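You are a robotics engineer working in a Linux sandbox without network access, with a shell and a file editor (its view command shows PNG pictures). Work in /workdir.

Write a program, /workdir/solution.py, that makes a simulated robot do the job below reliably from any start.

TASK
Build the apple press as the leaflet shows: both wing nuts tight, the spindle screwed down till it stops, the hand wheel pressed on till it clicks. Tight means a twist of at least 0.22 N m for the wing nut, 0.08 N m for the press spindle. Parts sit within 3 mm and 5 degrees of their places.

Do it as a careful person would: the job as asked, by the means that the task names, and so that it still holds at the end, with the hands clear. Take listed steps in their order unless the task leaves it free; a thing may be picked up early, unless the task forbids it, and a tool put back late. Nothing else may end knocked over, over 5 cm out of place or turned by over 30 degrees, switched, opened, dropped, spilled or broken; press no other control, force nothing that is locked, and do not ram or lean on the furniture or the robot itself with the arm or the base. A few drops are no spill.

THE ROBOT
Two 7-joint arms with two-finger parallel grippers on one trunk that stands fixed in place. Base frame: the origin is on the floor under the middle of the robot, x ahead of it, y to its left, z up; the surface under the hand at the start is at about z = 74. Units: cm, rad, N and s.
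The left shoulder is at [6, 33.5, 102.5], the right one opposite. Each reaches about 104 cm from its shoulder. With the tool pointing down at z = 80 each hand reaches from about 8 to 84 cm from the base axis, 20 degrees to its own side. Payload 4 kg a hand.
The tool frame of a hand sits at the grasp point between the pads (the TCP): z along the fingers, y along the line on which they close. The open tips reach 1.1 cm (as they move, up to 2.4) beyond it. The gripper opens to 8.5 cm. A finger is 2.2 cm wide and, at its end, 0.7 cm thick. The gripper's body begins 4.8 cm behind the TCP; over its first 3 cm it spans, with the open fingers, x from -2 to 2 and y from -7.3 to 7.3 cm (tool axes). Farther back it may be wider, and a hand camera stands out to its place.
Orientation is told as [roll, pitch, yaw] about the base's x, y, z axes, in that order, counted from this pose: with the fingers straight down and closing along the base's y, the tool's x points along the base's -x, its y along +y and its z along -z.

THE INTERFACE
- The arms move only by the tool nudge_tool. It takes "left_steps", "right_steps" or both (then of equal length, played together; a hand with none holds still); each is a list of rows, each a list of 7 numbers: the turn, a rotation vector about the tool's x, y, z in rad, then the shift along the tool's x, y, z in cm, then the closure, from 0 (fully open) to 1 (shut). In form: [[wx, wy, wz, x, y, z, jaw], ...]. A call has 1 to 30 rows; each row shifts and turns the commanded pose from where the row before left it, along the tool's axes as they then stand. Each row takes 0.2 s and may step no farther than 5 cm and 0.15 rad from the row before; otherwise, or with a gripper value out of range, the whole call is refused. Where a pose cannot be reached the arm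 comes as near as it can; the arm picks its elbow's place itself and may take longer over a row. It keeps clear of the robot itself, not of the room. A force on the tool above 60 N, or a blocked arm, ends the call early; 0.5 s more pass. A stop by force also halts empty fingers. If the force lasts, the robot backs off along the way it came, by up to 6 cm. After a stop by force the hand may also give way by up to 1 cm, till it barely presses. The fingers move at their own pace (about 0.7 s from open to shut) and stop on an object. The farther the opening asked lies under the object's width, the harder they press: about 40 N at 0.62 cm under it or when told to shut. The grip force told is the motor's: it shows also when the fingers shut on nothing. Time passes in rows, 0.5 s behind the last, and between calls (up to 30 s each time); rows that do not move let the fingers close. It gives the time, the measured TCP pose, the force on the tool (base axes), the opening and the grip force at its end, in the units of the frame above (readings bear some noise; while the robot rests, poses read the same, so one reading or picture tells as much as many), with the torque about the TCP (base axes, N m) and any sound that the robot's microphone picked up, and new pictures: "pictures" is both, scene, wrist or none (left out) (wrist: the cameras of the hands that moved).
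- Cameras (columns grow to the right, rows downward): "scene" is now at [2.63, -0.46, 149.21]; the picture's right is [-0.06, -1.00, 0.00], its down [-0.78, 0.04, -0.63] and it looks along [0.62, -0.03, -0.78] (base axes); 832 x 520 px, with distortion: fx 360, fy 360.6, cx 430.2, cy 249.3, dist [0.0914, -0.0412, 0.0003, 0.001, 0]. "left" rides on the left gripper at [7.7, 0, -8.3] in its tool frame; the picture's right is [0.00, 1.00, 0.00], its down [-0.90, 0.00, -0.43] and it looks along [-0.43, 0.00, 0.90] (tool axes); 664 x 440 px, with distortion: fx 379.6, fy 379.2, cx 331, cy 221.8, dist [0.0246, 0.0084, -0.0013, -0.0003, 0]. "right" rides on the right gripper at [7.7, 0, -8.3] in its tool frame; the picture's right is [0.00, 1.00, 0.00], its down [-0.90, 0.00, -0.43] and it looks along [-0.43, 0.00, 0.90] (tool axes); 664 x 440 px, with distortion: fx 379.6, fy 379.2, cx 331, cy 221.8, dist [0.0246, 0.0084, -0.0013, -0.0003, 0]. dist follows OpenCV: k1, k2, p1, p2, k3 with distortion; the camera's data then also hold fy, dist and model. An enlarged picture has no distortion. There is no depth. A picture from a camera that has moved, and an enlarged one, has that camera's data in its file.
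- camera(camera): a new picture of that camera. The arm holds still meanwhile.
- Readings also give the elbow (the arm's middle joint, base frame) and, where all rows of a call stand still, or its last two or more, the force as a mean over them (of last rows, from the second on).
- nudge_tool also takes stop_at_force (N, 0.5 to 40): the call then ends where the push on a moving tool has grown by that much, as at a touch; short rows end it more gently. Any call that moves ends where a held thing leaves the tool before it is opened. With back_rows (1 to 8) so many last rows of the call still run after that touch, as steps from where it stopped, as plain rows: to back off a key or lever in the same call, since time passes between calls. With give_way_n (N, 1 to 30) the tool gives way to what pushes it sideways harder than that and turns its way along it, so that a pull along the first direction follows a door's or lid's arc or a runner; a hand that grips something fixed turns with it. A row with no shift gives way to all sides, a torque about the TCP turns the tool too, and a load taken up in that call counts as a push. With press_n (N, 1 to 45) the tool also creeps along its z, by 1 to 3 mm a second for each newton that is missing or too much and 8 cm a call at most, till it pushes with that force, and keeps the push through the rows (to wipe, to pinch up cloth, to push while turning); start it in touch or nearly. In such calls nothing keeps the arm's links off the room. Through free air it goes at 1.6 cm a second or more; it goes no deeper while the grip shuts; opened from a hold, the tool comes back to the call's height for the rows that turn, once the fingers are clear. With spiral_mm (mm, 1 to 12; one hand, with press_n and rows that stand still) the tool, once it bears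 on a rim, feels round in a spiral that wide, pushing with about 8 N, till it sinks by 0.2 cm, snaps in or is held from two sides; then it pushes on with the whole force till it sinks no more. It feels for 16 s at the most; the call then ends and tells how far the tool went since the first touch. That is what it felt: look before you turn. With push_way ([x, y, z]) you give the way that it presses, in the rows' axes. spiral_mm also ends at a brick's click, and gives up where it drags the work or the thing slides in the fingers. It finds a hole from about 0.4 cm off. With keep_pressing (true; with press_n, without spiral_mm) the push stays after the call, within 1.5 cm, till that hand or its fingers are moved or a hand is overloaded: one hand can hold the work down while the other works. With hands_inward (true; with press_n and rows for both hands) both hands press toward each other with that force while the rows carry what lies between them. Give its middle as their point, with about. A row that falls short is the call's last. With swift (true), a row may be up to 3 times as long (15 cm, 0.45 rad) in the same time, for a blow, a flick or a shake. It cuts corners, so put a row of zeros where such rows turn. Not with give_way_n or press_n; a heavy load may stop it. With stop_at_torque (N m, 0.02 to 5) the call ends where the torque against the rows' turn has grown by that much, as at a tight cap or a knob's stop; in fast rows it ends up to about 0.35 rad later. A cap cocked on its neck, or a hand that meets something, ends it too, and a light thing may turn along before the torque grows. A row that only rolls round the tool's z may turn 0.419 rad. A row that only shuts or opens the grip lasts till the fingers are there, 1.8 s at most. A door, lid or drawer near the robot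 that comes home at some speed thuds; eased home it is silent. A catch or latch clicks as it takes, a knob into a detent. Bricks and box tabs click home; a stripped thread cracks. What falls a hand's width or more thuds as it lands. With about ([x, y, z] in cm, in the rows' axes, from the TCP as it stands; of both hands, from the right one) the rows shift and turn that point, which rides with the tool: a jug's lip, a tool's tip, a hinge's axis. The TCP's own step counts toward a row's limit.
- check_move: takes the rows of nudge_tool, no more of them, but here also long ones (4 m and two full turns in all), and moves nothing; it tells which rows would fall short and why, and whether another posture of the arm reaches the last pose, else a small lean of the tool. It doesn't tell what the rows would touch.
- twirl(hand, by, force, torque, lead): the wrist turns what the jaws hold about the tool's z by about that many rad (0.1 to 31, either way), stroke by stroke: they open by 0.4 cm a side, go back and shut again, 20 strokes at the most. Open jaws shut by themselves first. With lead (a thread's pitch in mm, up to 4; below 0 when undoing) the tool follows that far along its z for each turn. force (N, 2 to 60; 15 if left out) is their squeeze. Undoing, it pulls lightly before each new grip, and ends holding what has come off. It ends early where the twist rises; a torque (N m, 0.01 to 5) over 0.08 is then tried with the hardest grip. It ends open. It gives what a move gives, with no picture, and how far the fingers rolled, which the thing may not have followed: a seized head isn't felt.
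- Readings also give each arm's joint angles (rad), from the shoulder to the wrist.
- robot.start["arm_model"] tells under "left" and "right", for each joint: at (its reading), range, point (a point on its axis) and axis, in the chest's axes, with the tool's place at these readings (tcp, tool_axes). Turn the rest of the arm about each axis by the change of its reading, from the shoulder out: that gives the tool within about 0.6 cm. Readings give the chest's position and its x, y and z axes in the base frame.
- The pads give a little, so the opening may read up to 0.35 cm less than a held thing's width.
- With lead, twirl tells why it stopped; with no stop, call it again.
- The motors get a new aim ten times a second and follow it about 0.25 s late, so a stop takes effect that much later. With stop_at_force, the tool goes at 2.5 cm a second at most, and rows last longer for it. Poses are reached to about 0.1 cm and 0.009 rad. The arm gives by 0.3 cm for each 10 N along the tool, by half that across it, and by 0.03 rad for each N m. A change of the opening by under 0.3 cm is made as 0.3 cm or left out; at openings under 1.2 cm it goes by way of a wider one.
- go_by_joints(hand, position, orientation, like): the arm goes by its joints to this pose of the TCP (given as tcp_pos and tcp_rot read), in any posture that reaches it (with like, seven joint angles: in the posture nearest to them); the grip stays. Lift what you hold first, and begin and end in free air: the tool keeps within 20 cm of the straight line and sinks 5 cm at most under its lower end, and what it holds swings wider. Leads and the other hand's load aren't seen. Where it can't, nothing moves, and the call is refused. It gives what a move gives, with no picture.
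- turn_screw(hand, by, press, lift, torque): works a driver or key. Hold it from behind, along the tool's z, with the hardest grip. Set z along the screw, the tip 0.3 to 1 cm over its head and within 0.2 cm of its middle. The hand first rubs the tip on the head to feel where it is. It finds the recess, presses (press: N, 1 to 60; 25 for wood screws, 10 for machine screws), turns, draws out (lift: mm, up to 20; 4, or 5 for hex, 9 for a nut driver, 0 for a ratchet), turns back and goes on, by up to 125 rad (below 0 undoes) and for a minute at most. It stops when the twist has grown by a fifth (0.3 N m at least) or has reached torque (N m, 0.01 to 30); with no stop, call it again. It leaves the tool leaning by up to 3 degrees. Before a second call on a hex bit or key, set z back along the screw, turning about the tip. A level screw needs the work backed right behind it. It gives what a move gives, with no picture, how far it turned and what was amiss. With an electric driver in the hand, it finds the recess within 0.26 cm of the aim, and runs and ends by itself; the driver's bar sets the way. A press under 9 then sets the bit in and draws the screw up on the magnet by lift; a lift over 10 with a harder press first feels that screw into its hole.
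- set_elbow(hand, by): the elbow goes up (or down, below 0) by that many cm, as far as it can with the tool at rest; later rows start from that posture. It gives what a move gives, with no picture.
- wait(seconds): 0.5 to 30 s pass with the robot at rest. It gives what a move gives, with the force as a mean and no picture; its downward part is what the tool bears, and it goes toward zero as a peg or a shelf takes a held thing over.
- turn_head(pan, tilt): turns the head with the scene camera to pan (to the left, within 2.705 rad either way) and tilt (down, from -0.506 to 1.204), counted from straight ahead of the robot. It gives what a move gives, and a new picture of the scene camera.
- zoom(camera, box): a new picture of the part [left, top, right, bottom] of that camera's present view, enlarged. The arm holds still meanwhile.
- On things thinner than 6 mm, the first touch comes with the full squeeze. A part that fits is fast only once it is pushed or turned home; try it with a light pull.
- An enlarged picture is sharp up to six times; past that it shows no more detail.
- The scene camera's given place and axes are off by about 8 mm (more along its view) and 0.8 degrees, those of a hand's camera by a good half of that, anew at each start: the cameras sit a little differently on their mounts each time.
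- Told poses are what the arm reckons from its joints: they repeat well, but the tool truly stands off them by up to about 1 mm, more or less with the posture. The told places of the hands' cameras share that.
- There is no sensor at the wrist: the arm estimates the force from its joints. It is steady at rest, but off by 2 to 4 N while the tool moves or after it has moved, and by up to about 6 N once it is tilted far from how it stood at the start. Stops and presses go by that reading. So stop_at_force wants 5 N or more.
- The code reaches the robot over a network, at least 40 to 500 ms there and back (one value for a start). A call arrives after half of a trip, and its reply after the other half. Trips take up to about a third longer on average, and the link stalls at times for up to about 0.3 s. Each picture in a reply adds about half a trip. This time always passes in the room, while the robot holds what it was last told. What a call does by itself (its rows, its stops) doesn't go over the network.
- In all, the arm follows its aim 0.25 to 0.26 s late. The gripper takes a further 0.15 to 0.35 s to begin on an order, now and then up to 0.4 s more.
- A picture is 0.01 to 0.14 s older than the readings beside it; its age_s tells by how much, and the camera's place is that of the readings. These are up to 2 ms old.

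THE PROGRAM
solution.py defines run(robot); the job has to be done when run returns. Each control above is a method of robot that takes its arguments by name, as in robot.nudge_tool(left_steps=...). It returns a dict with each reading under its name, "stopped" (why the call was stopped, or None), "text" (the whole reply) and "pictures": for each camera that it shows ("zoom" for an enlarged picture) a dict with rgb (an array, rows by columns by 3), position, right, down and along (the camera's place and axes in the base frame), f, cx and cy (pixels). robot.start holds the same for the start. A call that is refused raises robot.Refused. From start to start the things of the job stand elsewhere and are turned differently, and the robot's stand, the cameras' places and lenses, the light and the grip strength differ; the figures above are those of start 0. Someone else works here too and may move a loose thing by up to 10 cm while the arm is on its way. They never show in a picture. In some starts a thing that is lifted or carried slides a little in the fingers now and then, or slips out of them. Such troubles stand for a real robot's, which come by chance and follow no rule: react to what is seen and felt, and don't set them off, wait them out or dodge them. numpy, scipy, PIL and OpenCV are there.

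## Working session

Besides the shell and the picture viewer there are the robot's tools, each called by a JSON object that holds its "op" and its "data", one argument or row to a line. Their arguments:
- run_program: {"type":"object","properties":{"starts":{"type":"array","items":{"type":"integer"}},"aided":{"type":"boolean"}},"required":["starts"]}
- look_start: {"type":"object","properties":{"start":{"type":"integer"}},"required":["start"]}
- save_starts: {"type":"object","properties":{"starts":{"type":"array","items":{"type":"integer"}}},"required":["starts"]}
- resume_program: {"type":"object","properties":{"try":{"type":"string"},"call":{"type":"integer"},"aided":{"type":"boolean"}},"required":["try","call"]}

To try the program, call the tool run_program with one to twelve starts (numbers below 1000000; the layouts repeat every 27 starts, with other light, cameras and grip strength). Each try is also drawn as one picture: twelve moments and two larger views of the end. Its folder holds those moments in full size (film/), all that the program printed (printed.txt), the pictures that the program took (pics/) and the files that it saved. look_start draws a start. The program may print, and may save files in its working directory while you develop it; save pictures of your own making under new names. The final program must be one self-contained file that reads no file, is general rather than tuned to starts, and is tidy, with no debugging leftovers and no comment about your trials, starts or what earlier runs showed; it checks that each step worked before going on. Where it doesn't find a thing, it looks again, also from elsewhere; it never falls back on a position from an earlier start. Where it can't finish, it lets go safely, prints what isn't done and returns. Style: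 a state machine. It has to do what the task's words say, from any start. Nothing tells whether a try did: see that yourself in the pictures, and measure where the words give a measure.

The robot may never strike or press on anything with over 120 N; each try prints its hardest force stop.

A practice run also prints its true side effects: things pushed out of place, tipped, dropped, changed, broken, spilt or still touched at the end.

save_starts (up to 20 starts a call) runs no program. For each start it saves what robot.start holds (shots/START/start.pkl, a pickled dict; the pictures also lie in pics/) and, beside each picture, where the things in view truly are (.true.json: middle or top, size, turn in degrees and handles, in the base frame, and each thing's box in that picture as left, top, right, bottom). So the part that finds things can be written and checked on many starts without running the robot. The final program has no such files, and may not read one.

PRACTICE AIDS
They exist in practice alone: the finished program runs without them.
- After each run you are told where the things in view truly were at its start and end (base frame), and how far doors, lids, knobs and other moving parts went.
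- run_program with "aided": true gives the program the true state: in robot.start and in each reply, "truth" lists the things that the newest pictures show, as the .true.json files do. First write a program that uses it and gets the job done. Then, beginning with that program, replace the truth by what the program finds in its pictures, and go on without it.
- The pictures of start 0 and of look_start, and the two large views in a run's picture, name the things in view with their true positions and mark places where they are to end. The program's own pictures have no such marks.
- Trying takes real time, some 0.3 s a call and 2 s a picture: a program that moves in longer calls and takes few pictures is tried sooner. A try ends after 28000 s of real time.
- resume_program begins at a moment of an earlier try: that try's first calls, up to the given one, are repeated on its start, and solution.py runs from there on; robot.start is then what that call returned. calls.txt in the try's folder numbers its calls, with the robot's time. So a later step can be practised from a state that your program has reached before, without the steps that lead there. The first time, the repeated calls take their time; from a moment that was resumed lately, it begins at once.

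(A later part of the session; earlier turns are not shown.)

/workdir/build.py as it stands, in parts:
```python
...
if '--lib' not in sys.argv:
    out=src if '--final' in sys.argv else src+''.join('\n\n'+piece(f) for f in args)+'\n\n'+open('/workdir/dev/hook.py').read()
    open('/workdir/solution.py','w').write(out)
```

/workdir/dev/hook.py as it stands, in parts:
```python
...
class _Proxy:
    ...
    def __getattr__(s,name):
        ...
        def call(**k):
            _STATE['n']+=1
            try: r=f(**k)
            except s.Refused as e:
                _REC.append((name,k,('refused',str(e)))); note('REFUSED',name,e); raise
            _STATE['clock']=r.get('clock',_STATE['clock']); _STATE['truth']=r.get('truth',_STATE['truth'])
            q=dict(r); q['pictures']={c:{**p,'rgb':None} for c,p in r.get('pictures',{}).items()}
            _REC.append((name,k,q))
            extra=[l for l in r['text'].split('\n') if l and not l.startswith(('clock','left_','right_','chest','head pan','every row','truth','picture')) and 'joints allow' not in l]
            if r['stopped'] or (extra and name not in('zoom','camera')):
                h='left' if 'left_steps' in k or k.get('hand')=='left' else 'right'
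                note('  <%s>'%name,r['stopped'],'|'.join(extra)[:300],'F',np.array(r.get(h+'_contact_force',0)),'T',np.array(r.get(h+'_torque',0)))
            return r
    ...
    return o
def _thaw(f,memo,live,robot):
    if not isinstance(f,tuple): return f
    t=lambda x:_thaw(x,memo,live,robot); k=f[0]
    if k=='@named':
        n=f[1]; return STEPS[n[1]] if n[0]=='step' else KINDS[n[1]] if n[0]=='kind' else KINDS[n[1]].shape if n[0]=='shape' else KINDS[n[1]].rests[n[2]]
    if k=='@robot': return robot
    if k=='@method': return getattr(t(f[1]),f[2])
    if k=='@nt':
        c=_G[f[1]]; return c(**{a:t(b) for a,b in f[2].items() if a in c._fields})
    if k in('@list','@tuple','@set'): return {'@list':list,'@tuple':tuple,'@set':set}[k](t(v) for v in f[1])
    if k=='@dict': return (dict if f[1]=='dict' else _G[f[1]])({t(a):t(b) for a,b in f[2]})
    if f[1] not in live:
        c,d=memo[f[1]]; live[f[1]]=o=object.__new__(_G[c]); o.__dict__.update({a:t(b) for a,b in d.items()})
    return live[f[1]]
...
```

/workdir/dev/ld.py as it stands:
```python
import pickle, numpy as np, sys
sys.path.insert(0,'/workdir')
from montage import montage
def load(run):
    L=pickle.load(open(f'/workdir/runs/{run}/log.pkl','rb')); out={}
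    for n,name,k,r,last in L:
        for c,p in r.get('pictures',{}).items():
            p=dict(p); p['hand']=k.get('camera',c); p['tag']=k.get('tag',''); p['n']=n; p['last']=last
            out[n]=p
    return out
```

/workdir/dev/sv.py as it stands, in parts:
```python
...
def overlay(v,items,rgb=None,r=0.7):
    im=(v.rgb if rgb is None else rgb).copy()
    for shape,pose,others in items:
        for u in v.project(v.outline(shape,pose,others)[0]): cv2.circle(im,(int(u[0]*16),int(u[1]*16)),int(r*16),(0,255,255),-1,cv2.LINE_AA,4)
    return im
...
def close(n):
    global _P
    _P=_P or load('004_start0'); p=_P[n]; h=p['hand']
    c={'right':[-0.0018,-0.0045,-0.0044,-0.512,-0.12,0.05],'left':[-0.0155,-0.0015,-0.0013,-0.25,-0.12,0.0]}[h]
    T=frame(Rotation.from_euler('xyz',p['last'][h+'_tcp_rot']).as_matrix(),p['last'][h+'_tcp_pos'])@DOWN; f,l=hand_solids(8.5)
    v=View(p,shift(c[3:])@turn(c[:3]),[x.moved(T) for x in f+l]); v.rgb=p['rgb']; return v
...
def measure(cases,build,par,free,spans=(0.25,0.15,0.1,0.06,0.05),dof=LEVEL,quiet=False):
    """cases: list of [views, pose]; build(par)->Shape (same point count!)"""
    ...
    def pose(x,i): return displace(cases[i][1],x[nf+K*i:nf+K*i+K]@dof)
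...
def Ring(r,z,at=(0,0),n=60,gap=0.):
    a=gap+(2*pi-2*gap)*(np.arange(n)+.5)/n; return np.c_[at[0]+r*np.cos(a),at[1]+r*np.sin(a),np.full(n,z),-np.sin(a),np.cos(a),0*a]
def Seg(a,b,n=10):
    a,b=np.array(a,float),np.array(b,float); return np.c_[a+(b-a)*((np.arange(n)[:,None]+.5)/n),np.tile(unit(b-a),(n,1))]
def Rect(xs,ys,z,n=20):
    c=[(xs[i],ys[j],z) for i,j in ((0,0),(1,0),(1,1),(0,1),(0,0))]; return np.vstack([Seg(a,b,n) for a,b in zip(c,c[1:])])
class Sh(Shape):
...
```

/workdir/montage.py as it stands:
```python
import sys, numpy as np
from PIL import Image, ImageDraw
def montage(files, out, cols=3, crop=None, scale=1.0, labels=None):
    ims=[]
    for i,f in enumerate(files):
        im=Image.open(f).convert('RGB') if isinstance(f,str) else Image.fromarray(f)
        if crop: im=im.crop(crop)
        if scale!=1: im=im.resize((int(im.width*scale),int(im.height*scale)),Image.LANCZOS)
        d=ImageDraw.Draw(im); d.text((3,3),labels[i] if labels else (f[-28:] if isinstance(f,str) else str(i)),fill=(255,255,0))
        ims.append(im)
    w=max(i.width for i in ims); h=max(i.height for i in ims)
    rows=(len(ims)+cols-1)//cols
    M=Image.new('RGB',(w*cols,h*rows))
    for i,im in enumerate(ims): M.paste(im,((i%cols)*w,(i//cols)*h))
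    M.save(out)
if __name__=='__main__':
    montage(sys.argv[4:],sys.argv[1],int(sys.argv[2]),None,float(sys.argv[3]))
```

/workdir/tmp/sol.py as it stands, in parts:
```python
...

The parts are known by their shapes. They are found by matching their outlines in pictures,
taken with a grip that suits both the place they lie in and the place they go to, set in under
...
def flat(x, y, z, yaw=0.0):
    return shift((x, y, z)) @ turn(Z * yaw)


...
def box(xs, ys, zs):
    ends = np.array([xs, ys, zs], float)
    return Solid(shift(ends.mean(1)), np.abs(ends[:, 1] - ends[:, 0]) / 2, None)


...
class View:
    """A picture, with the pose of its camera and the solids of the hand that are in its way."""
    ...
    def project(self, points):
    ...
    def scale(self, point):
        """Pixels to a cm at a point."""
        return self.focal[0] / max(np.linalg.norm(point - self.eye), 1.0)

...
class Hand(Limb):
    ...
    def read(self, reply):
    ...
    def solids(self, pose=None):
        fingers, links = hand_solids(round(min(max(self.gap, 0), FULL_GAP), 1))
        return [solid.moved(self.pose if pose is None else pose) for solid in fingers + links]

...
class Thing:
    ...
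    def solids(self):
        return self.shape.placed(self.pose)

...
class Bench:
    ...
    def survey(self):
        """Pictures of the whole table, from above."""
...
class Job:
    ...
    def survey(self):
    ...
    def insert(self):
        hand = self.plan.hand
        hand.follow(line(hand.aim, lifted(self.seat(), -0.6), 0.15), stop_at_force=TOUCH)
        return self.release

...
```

View /workdir/tmp/a.png

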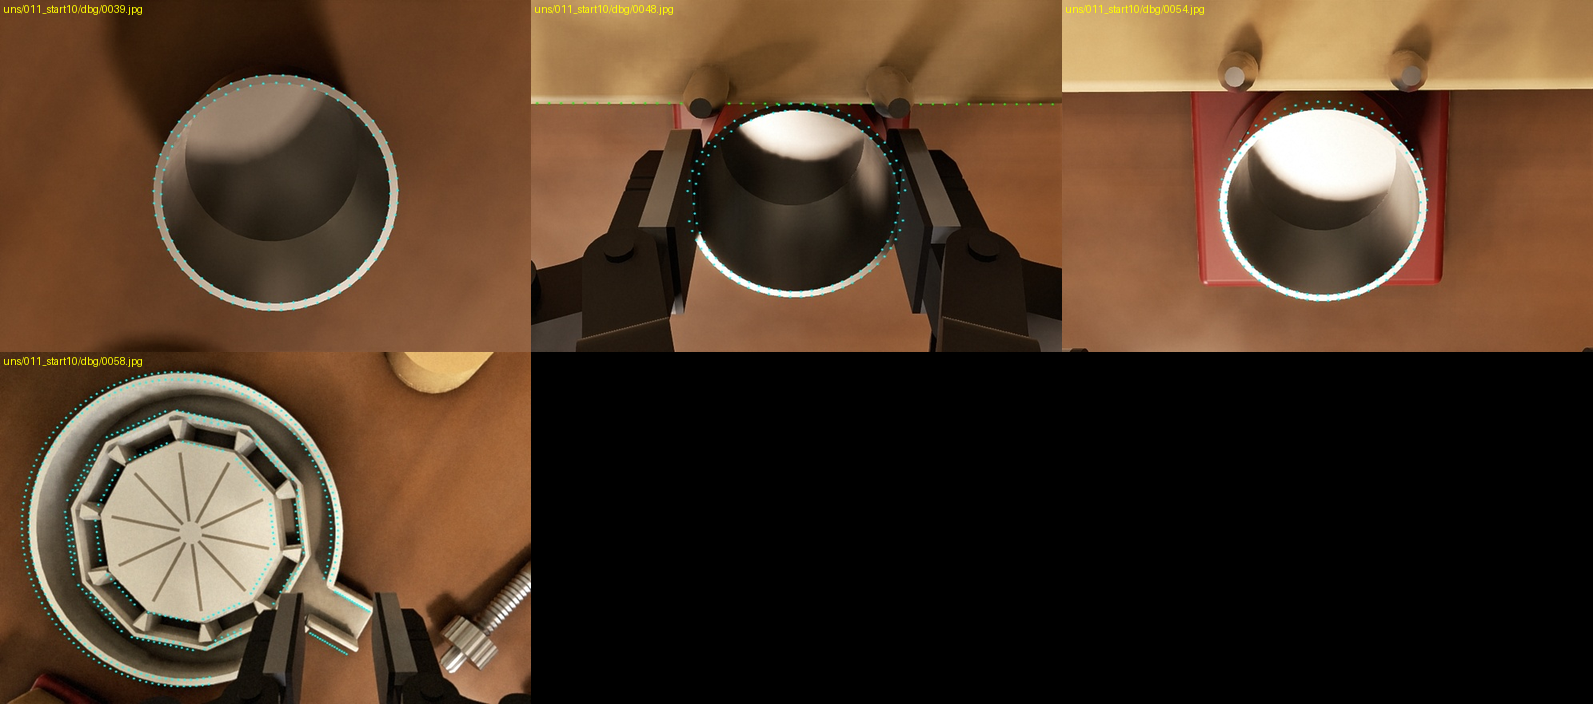

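```bash
cd /workdir; cat > dev/rv.py <<'E'
"""Views of a run: R=Run('011_start10'); R.view(n); R.job(n)"""
from sv import *
import sol,os,types
from PIL import Image
_h=open('/workdir/dev/hook.py').read(); _G=sol.__dict__; _ty=types
exec(_h[_h.index('def _thaw'):_h.index('_vinit=')])
class Run:
    def __init__(s,name):
        s.d=glob.glob(f'/workdir/runs/{name}*')[0]; s.start,s.rec=pickle.load(open(s.d+'/rec.pkl','rb'))
        s.snaps=sorted(glob.glob(s.d+'/dbg/*.snap'),key=lambda f:(int(os.path.basename(f)[:4]),os.path.getmtime(f))); s.n0=int(os.path.basename(s.snaps[0])[:4])
        s.pics={int(os.path.basename(f).split('_')[0]):f for f in glob.glob(s.d+'/pics/*.png')}
    def job(s,n,name=''):
        f=[f for f in s.snaps if int(os.path.basename(f)[:4])<=n and name in os.path.basename(f)][-1]; top,memo,_,_=pickle.load(open(f,'rb')); return _thaw(top,memo,{},None)
    def call(s,n): return s.rec[n-1-s.n0]
    def hand(s,n,side=None):
        name,k,r=s.call(n); side=side or k.get('camera') or k.get('hand') or ('left' if 'left_steps' in k else 'right')
        j=s.job(max(n,36)); h=j.bench.hands[side=='right']; h.load=None; h.read(r); return h
    def view(s,n):
        name,k,r=s.call(n); p=dict(list(r['pictures'].values())[0]); h=s.hand(n)
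        p['rgb']=np.array(Image.open(s.pics[n] if n in s.pics and s.n0==0 else s.pics.get(n) or s.pics[n-s.n0]).convert('RGB'))
        v=View(p,h.correction,h.solids(),h.ground); v.rgb=p['rgb']; v.hand=h; return v
def show(ims,cols=2,scale=1.0): montage(ims,'/workdir/tmp/a.png',cols,None,scale)
E
python3 - <<'E'
import sys; sys.path.insert(0,'/workdir/dev')
from rv import *
R=Run('011'); print(sorted(R.pics)); 
for n in (49,50,51,52): h=R.hand(n); print(n,R.call(n)[0],h.pose[:3,3],h.force,h.gap,R.call(n)[2]['clock'])
B=flat(67.643,-4.978,74)
V=[close(n) for n in (114,120,124)]
def build(p): return Sh([box((-8.8,8.3),(-11.6,11.6),(0,5.4))],[Seg((p['x0'],-2.5,p['z']),(p['x0'],2.5,p['z']),20),Seg((p['x0']+.4,p['w'],p['z']),(-10,p['w'],p['z']),20),Seg((p['x0']+.4,-p['w'],p['z']),(-10,-p['w'],p['z']),20),Ring(p['ro'],p['zr'],(p['cx'],0)),Ring(p['ri'],p['zr'],(p['cx'],0))])
par=dict(x0=-14.4,z=1.5,w=3.0,ro=2.6,ri=2.3,zr=1.9,cx=-11.4)
show([overlay(v,[(build(par),B,[])]) for v in V]+[overlay(R.view(54),[(build(par),flat(67.65,14.95,74),[])])])
E
```

```text
[0, 6, 8, 11, 15, 17, 20, 23, 26, 28, 31, 36, 38, 41, 43, 49, 61, 68, 74]
49 nudge_tool [56.26 14.96 79.95] [-1.6  1.8 -0.3] 4.65 103.8
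50 nudge_tool [56.24 15.   79.53] [-0.5  0.   1.2] 4.65 106.1
51 nudge_tool [56.24 15.01 79.53] [-0.3  0.4  0.7] 6.2 107.6
52 nudge_tool [55.81 14.97 82.56] [-1.4  1.2 -0.9] 6.2 109.3Traceback (most recent call last):
  File "<stdin>", line 6, in <module>
  File "/workdir/dev/sv.py", line 26, in close
    _P=_P or load('004_start0'); p=_P[n]; h=p['hand']
                                   ~~^^^
KeyError: 114
```

View /workdir/tmp/a.png

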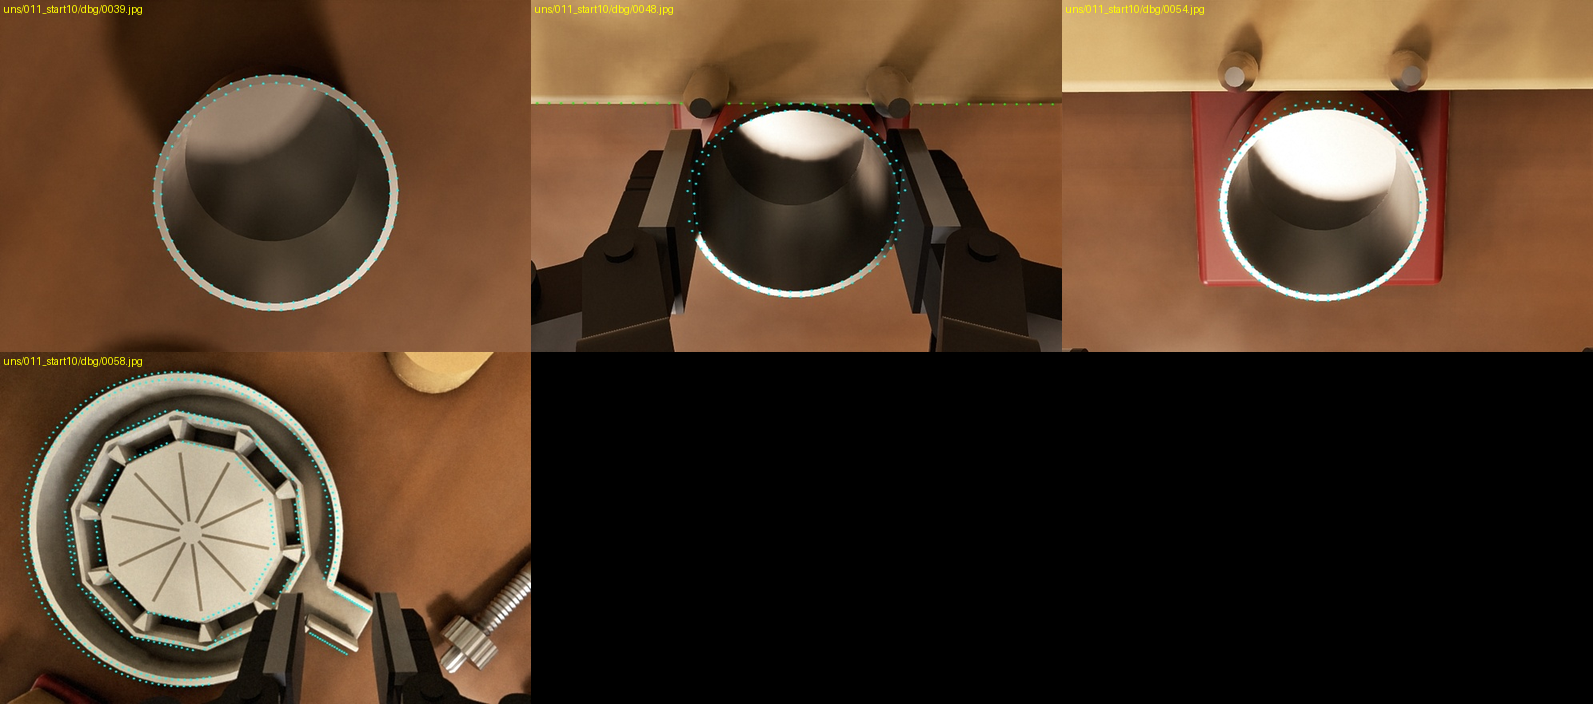

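```bash
cd /workdir; sed -n '1,8p;36,70p' runs/011_start10/calls.txt | cut -c1-110; cat dev/ld.py
```

```text
1 1.1 s nudge_tool
2 2.2 s nudge_tool
3 11.1 s go_by_joints
4 13.3 s nudge_tool
5 13.5 s zoom
6 15.6 s nudge_tool
7 15.8 s zoom
8 17.6 s nudge_tool
36 65.1 s nudge_tool
37 81.7 s nudge_tool
38 83.4 s nudge_tool
39 83.6 s zoom
40 85.7 s nudge_tool
41 88.4 s nudge_tool
42 90.6 s nudge_tool
43 92.7 s nudge_tool
44 94.8 s nudge_tool
45 98.3 s nudge_tool
46 101.0 s nudge_tool
47 102.5 s nudge_tool
48 102.7 s zoom
49 103.8 s nudge_tool
50 106.1 s nudge_tool
51 107.6 s nudge_tool
52 109.3 s nudge_tool
53 110.9 s nudge_tool
54 111.1 s zoom
55 117.5 s nudge_tool
56 122.5 s nudge_tool
57 124.4 s nudge_tool
58 124.6 s zoom
import pickle, numpy as np, sys
sys.path.insert(0,'/workdir')
from montage import montage
def load(run):
    L=pickle.load(open(f'/workdir/runs/{run}/log.pkl','rb')); out={}
    for n,name,k,r,last in L:
        for c,p in r.get('pictures',{}).items():
            p=dict(p); p['hand']=k.get('camera',c); p['tag']=k.get('tag',''); p['n']=n; p['last']=last
            out[n]=p
    return out
```

```bash
cd /workdir; python3 - <<'E'
p='/workdir/dev/rv.py'; s=open(p).read()
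s=s.replace("""        s.pics={int(os.path.basename(f).split('_')[0]):f for f in glob.glob(s.d+'/pics/*.png')}
""","""        fs=sorted(glob.glob(s.d+'/pics/*.png'),key=lambda f:int(os.path.basename(f).split('_')[0])); ns=[s.n0+1+i for i,c in enumerate(s.rec) if c[0] in('zoom','camera')]
        s.pics=dict(zip(ns[::-1],fs[::-1]))
""").replace("s.pics[n] if n in s.pics and s.n0==0 else s.pics.get(n) or s.pics[n-s.n0]","s.pics[n]")
open(p,'w').write(s)
E
python3 - <<'E'
import sys; sys.path.insert(0,'/workdir/dev')
from rv import *
R=Run('011'); P=load('004_start0'); ks=sorted(P); print([(n,P[n]['tag']) for n in ks][28:40])
B=flat(67.643,-4.978,74)
V=[close(n) for n in ks[31:34]]
def build(p): return Sh([box((-8.8,8.3),(-11.6,11.6),(0,5.4))],[Seg((p['x0'],-2.5,p['z']),(p['x0'],2.5,p['z']),20),Seg((p['x0']+.4,p['w'],p['z']),(-10,p['w'],p['z']),20),Seg((p['x0']+.4,-p['w'],p['z']),(-10,-p['w'],p['z']),20),Ring(p['ro'],p['zr'],(p['cx'],0)),Ring(p['ri'],p['zr'],(p['cx'],0))])
par=dict(x0=-14.4,z=1.5,w=3.0,ro=2.6,ri=2.3,zr=1.9,cx=-11.4)
show([overlay(v,[(build(par),B,[])]) for v in V]+[overlay(R.view(54),[(build(par),flat(67.65,14.95,74),[])])])
E
```

```text
[(82, 'beam'), (83, 'beam hole'), (88, 'nut'), (91, 'nut'), (94, 'nut'), (97, 'seat'), (102, 'base'), (105, 'base'), (108, 'stud'), (111, 'stud'), (115, 'cal'), (118, 'cal')]Traceback (most recent call last):
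  File "<stdin>", line 8, in <module>
  File "/workdir/dev/rv.py", line 20, in view
    name,k,r=s.call(n); p=dict(list(r['pictures'].values())[0]); h=s.hand(n)
                                                                   ~~~~~~^^^
  File "/workdir/dev/rv.py", line 18, in hand
    j=s.job(max(n,36)); h=j.bench.hands[side=='right']; h.load=None; h.read(r); return h
                                                                     ~~~~~~^^^
  File "/workdir/tmp/sol.py", line 776, in read
    self.pose = frame(Rotation.from_euler('xyz', value('tcp_rot')).as_matrix(), value('tcp_pos')) @ DOWN
                                                 ~~~~~^^^^^^^^^^^
  File "/workdir/tmp/sol.py", line 774, in value
    return np.array(reply[f'{self.side}_{name}'], float)
                    ~~~~~^^^^^^^^^^^^^^^^^^^^^^^
KeyError: 'right_tcp_rot'
```

View /workdir/tmp/a.png

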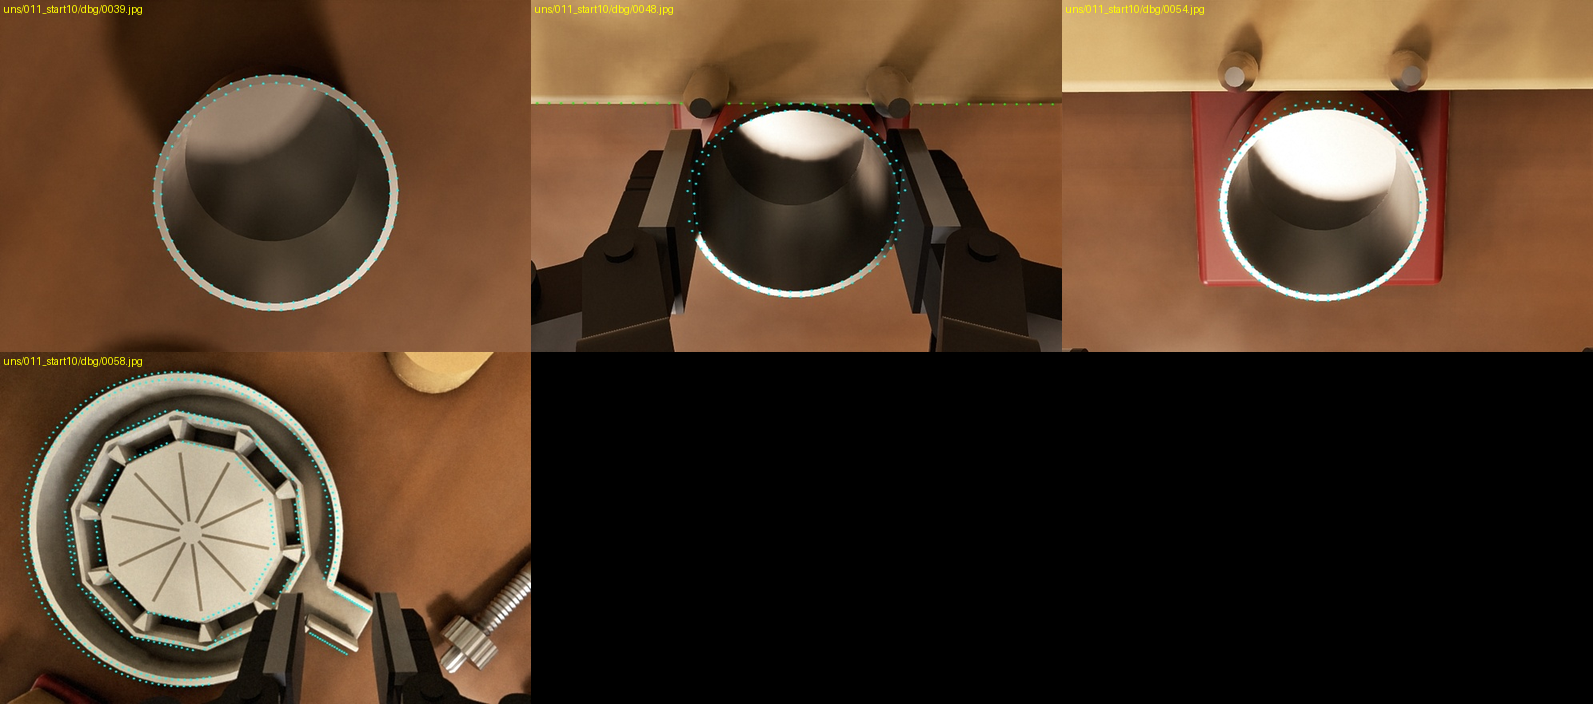

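```bash
cd /workdir; python3 - <<'E'
p='/workdir/dev/rv.py'; s=open(p).read()
s=s.replace("""        j=s.job(max(n,36));""","""        while side+'_tcp_rot' not in r: n-=1; r=s.call(n)[2] if n>s.n0 else s.start
        j=s.job(max(n,36));""")
s=s.replace("def show(ims,cols=2,scale=1.0): montage","def show(ims,cols=2,scale=1.0): print('shown'); montage")
open(p,'w').write(s)
E
rm tmp/a.png; python3 - <<'E'
import sys; sys.path.insert(0,'/workdir/dev')
from rv import *
R=Run('011')
B=flat(67.643,-4.978,74)
V=[close(n) for n in (97,102,105)]
def build(p): return Sh([box((-8.8,8.3),(-11.6,11.6),(0,5.4))],[Seg((p['x0'],-2.5,p['z']),(p['x0'],2.5,p['z']),20),Seg((p['x0']+.4,p['w'],p['z']),(-10,p['w'],p['z']),20),Seg((p['x0']+.4,-p['w'],p['z']),(-10,-p['w'],p['z']),20),Ring(p['ro'],p['zr'],(p['cx'],0)),Ring(p['ri'],p['zr'],(p['cx'],0))])
par=dict(x0=-14.4,z=1.5,w=3.0,ro=2.6,ri=2.3,zr=1.9,cx=-11.4)
ims=[overlay(v,[(build(par),B,[])]) for v in V]+[overlay(R.view(54),[(build(par),flat(67.65,14.95,74),[])])]
show([ims[0],ims[3]])
E
```

```text
shown
```

View /workdir/tmp/a.png

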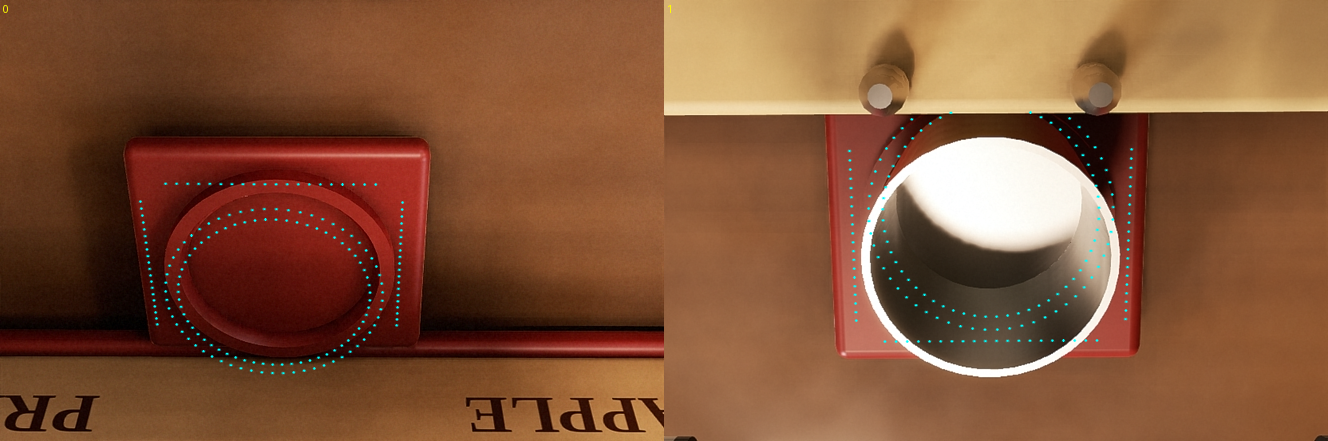

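```bash
cd /workdir; rm tmp/a.png; python3 - <<'E'
import sys; sys.path.insert(0,'/workdir/dev')
from rv import *
R=Run('011')
B=flat(67.643,-4.978,74)
V=[close(n) for n in (97,102,105)]
def build(p): return Sh([box((-8.8,8.3),(-11.6,11.6),(0,5.4))],[Seg((p['x0'],-2.5,p['z']),(p['x0'],2.5,p['z']),20),Seg((p['x0']+.4,p['w'],p['z']),(-10,p['w'],p['z']),20),Seg((p['x0']+.4,-p['w'],p['z']),(-10,-p['w'],p['z']),20),Ring(p['ro'],p['zr'],(p['cx'],0)),Ring(p['ri'],p['zr'],(p['cx'],0)),Ring(p['rb'],p['zb'],(p['cx'],0))[8:52]*1,Rect((-8.8,8.3),(-11.6,11.6),5.4)])
par=dict(x0=-15.1,z=0.7,w=3.5,ro=2.75,ri=2.5,zr=1.45,cx=-11.75,rb=2.3,zb=0.7)
ims=[overlay(v,[(build(par),B,[])],r=.5) for v in V]
from PIL import Image
def crop(v,im,c,h=5): 
    u=v.project(np.array([c]))[0]; s=v.scale(np.array(c))*h; return np.array(Image.fromarray(im).crop((u[0]-s,u[1]-s,u[0]+s,u[1]+s)).resize((520,520),Image.LANCZOS))
c=[67.64-11.6,-5,75]
show([crop(v,im,c) for v,im in zip(V,ims)]+[crop(v,v.rgb,c) for v in V],3)
print([v.eye for v in V])
print([t for t in R.call(54)[2]['truth'] if 'cup' in t['name']])
E
```

```text
shown
[array([39.494, -3.402, 95.088]), array([ 46.242,  -3.332, 112.285]), array([ 33.457,  -3.372, 101.562])]
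[{'name': 'steel juice cup', 'centre': [56.1, 15.0, 77.3], 'size': [4.8, 4.8, 3.6], 'yaw': 103.0, 'tilt': 7, 'foot_top_z': [75.1, 79.4]}]
```

View /workdir/tmp/a.png

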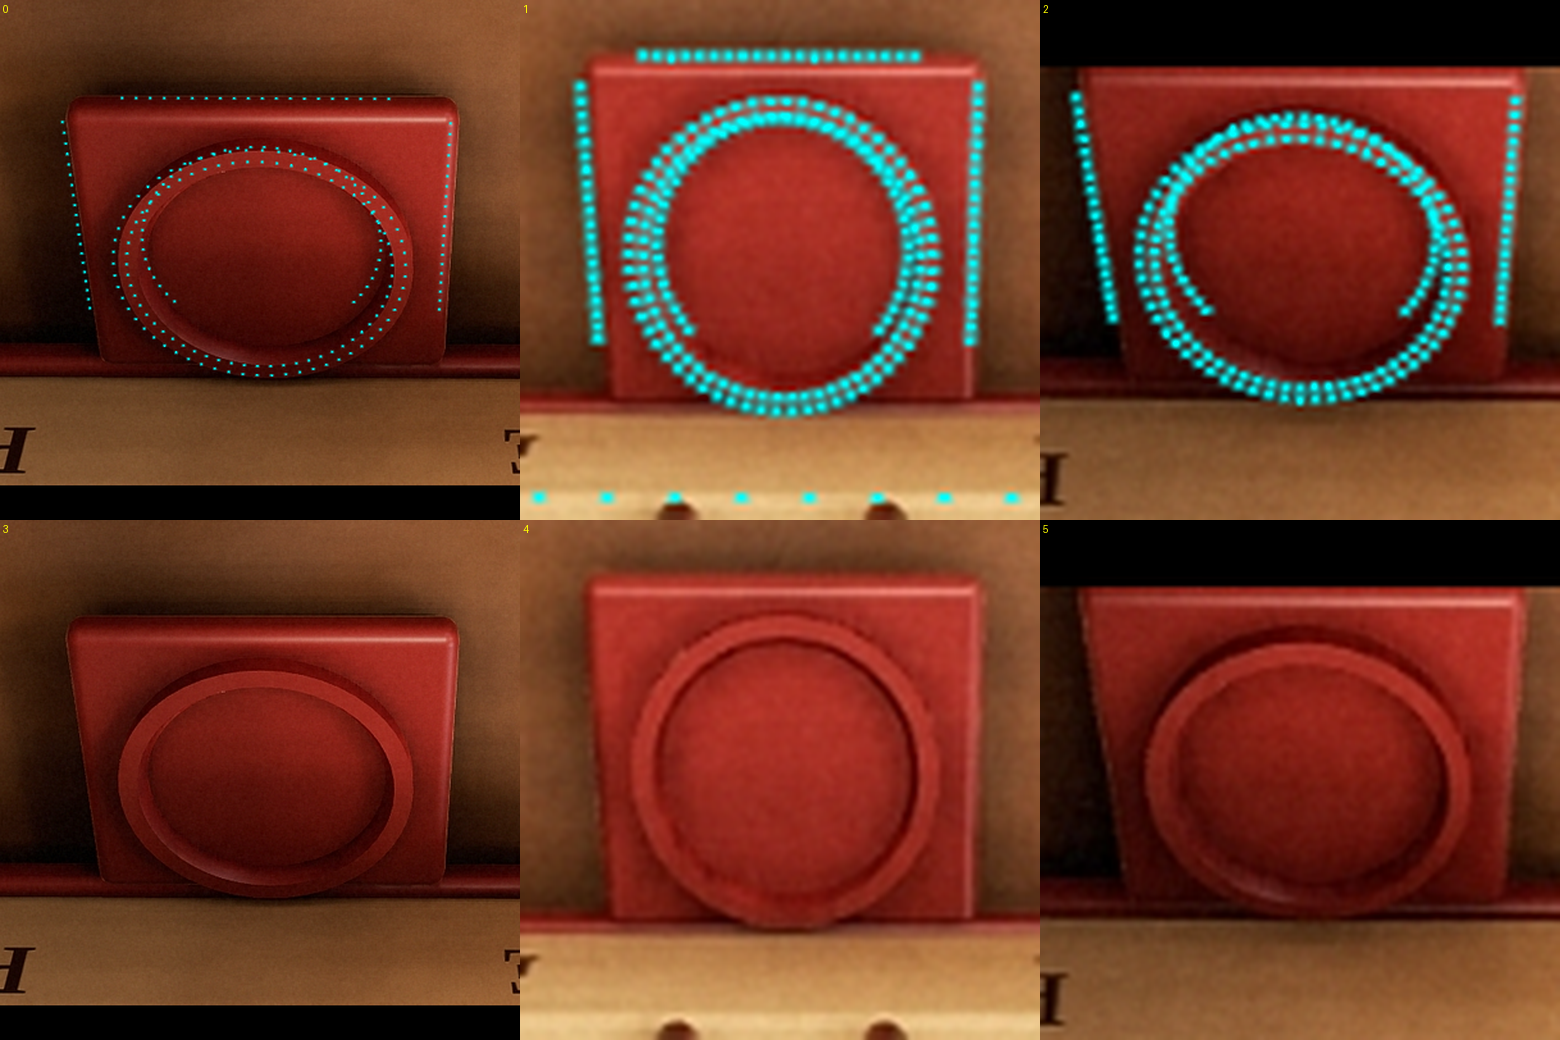

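```bash
cd /workdir; rm tmp/a.png; python3 - <<'E'
import sys; sys.path.insert(0,'/workdir/dev')
from rv import *
R=Run('011')
B=flat(67.643,-5.08,74)
V=[close(n) for n in (97,102,105)]
def build(p): return Sh([box((-8.8,8.3),(-11.6,11.6),(0,5.4))],[Ring(p['ro'],p['zr'],(p['cx'],0)),Ring(p['ri'],p['zr'],(p['cx'],0)),np.roll(Ring(p['rb'],p['zb'],(p['cx'],0)),18,0)[:36],Ring(p['ro'],p['zb'],(p['cx'],0))[20:40],Rect((p['f'],p['b']),(-p['w'],p['w']),5.4)])
par=dict(ro=2.75,ri=2.42,zr=1.5,cx=-11.65,rb=2.3,zb=1.0,f=-8.8,b=8.3,w=11.6)
cases=[[V,B]]+[[[v for v in survey(s) if abs(v.eye[1])<20 and v.eye[0]<65],flat(67.65,y,74)] for s,y in ((7,15),(5,10),(1,5),(15,10))]
par,P=measure(cases,build,par,['ro','ri','zr','cx','rb','zb'],spans=(0.15,0.1,0.08,0.06))
ims=[overlay(v,[(build(par),P[0],[])],r=.8) for v in V[:1]]
print([p[:3,3] for p in P])
show(ims+[V[0].rgb])
E
```

```text
{'ro': 2.737, 'ri': 2.412, 'zr': 1.427, 'cx': -11.683, 'rb': 2.447, 'zb': 0.719} med 0.35
[array([67.789, -4.803, 74.   ]), array([67.71 , 15.061, 74.   ]), array([67.657, 10.052, 74.   ]), array([67.555,  4.915, 74.   ]), array([67.573, 10.09 , 74.   ])]
shown
```

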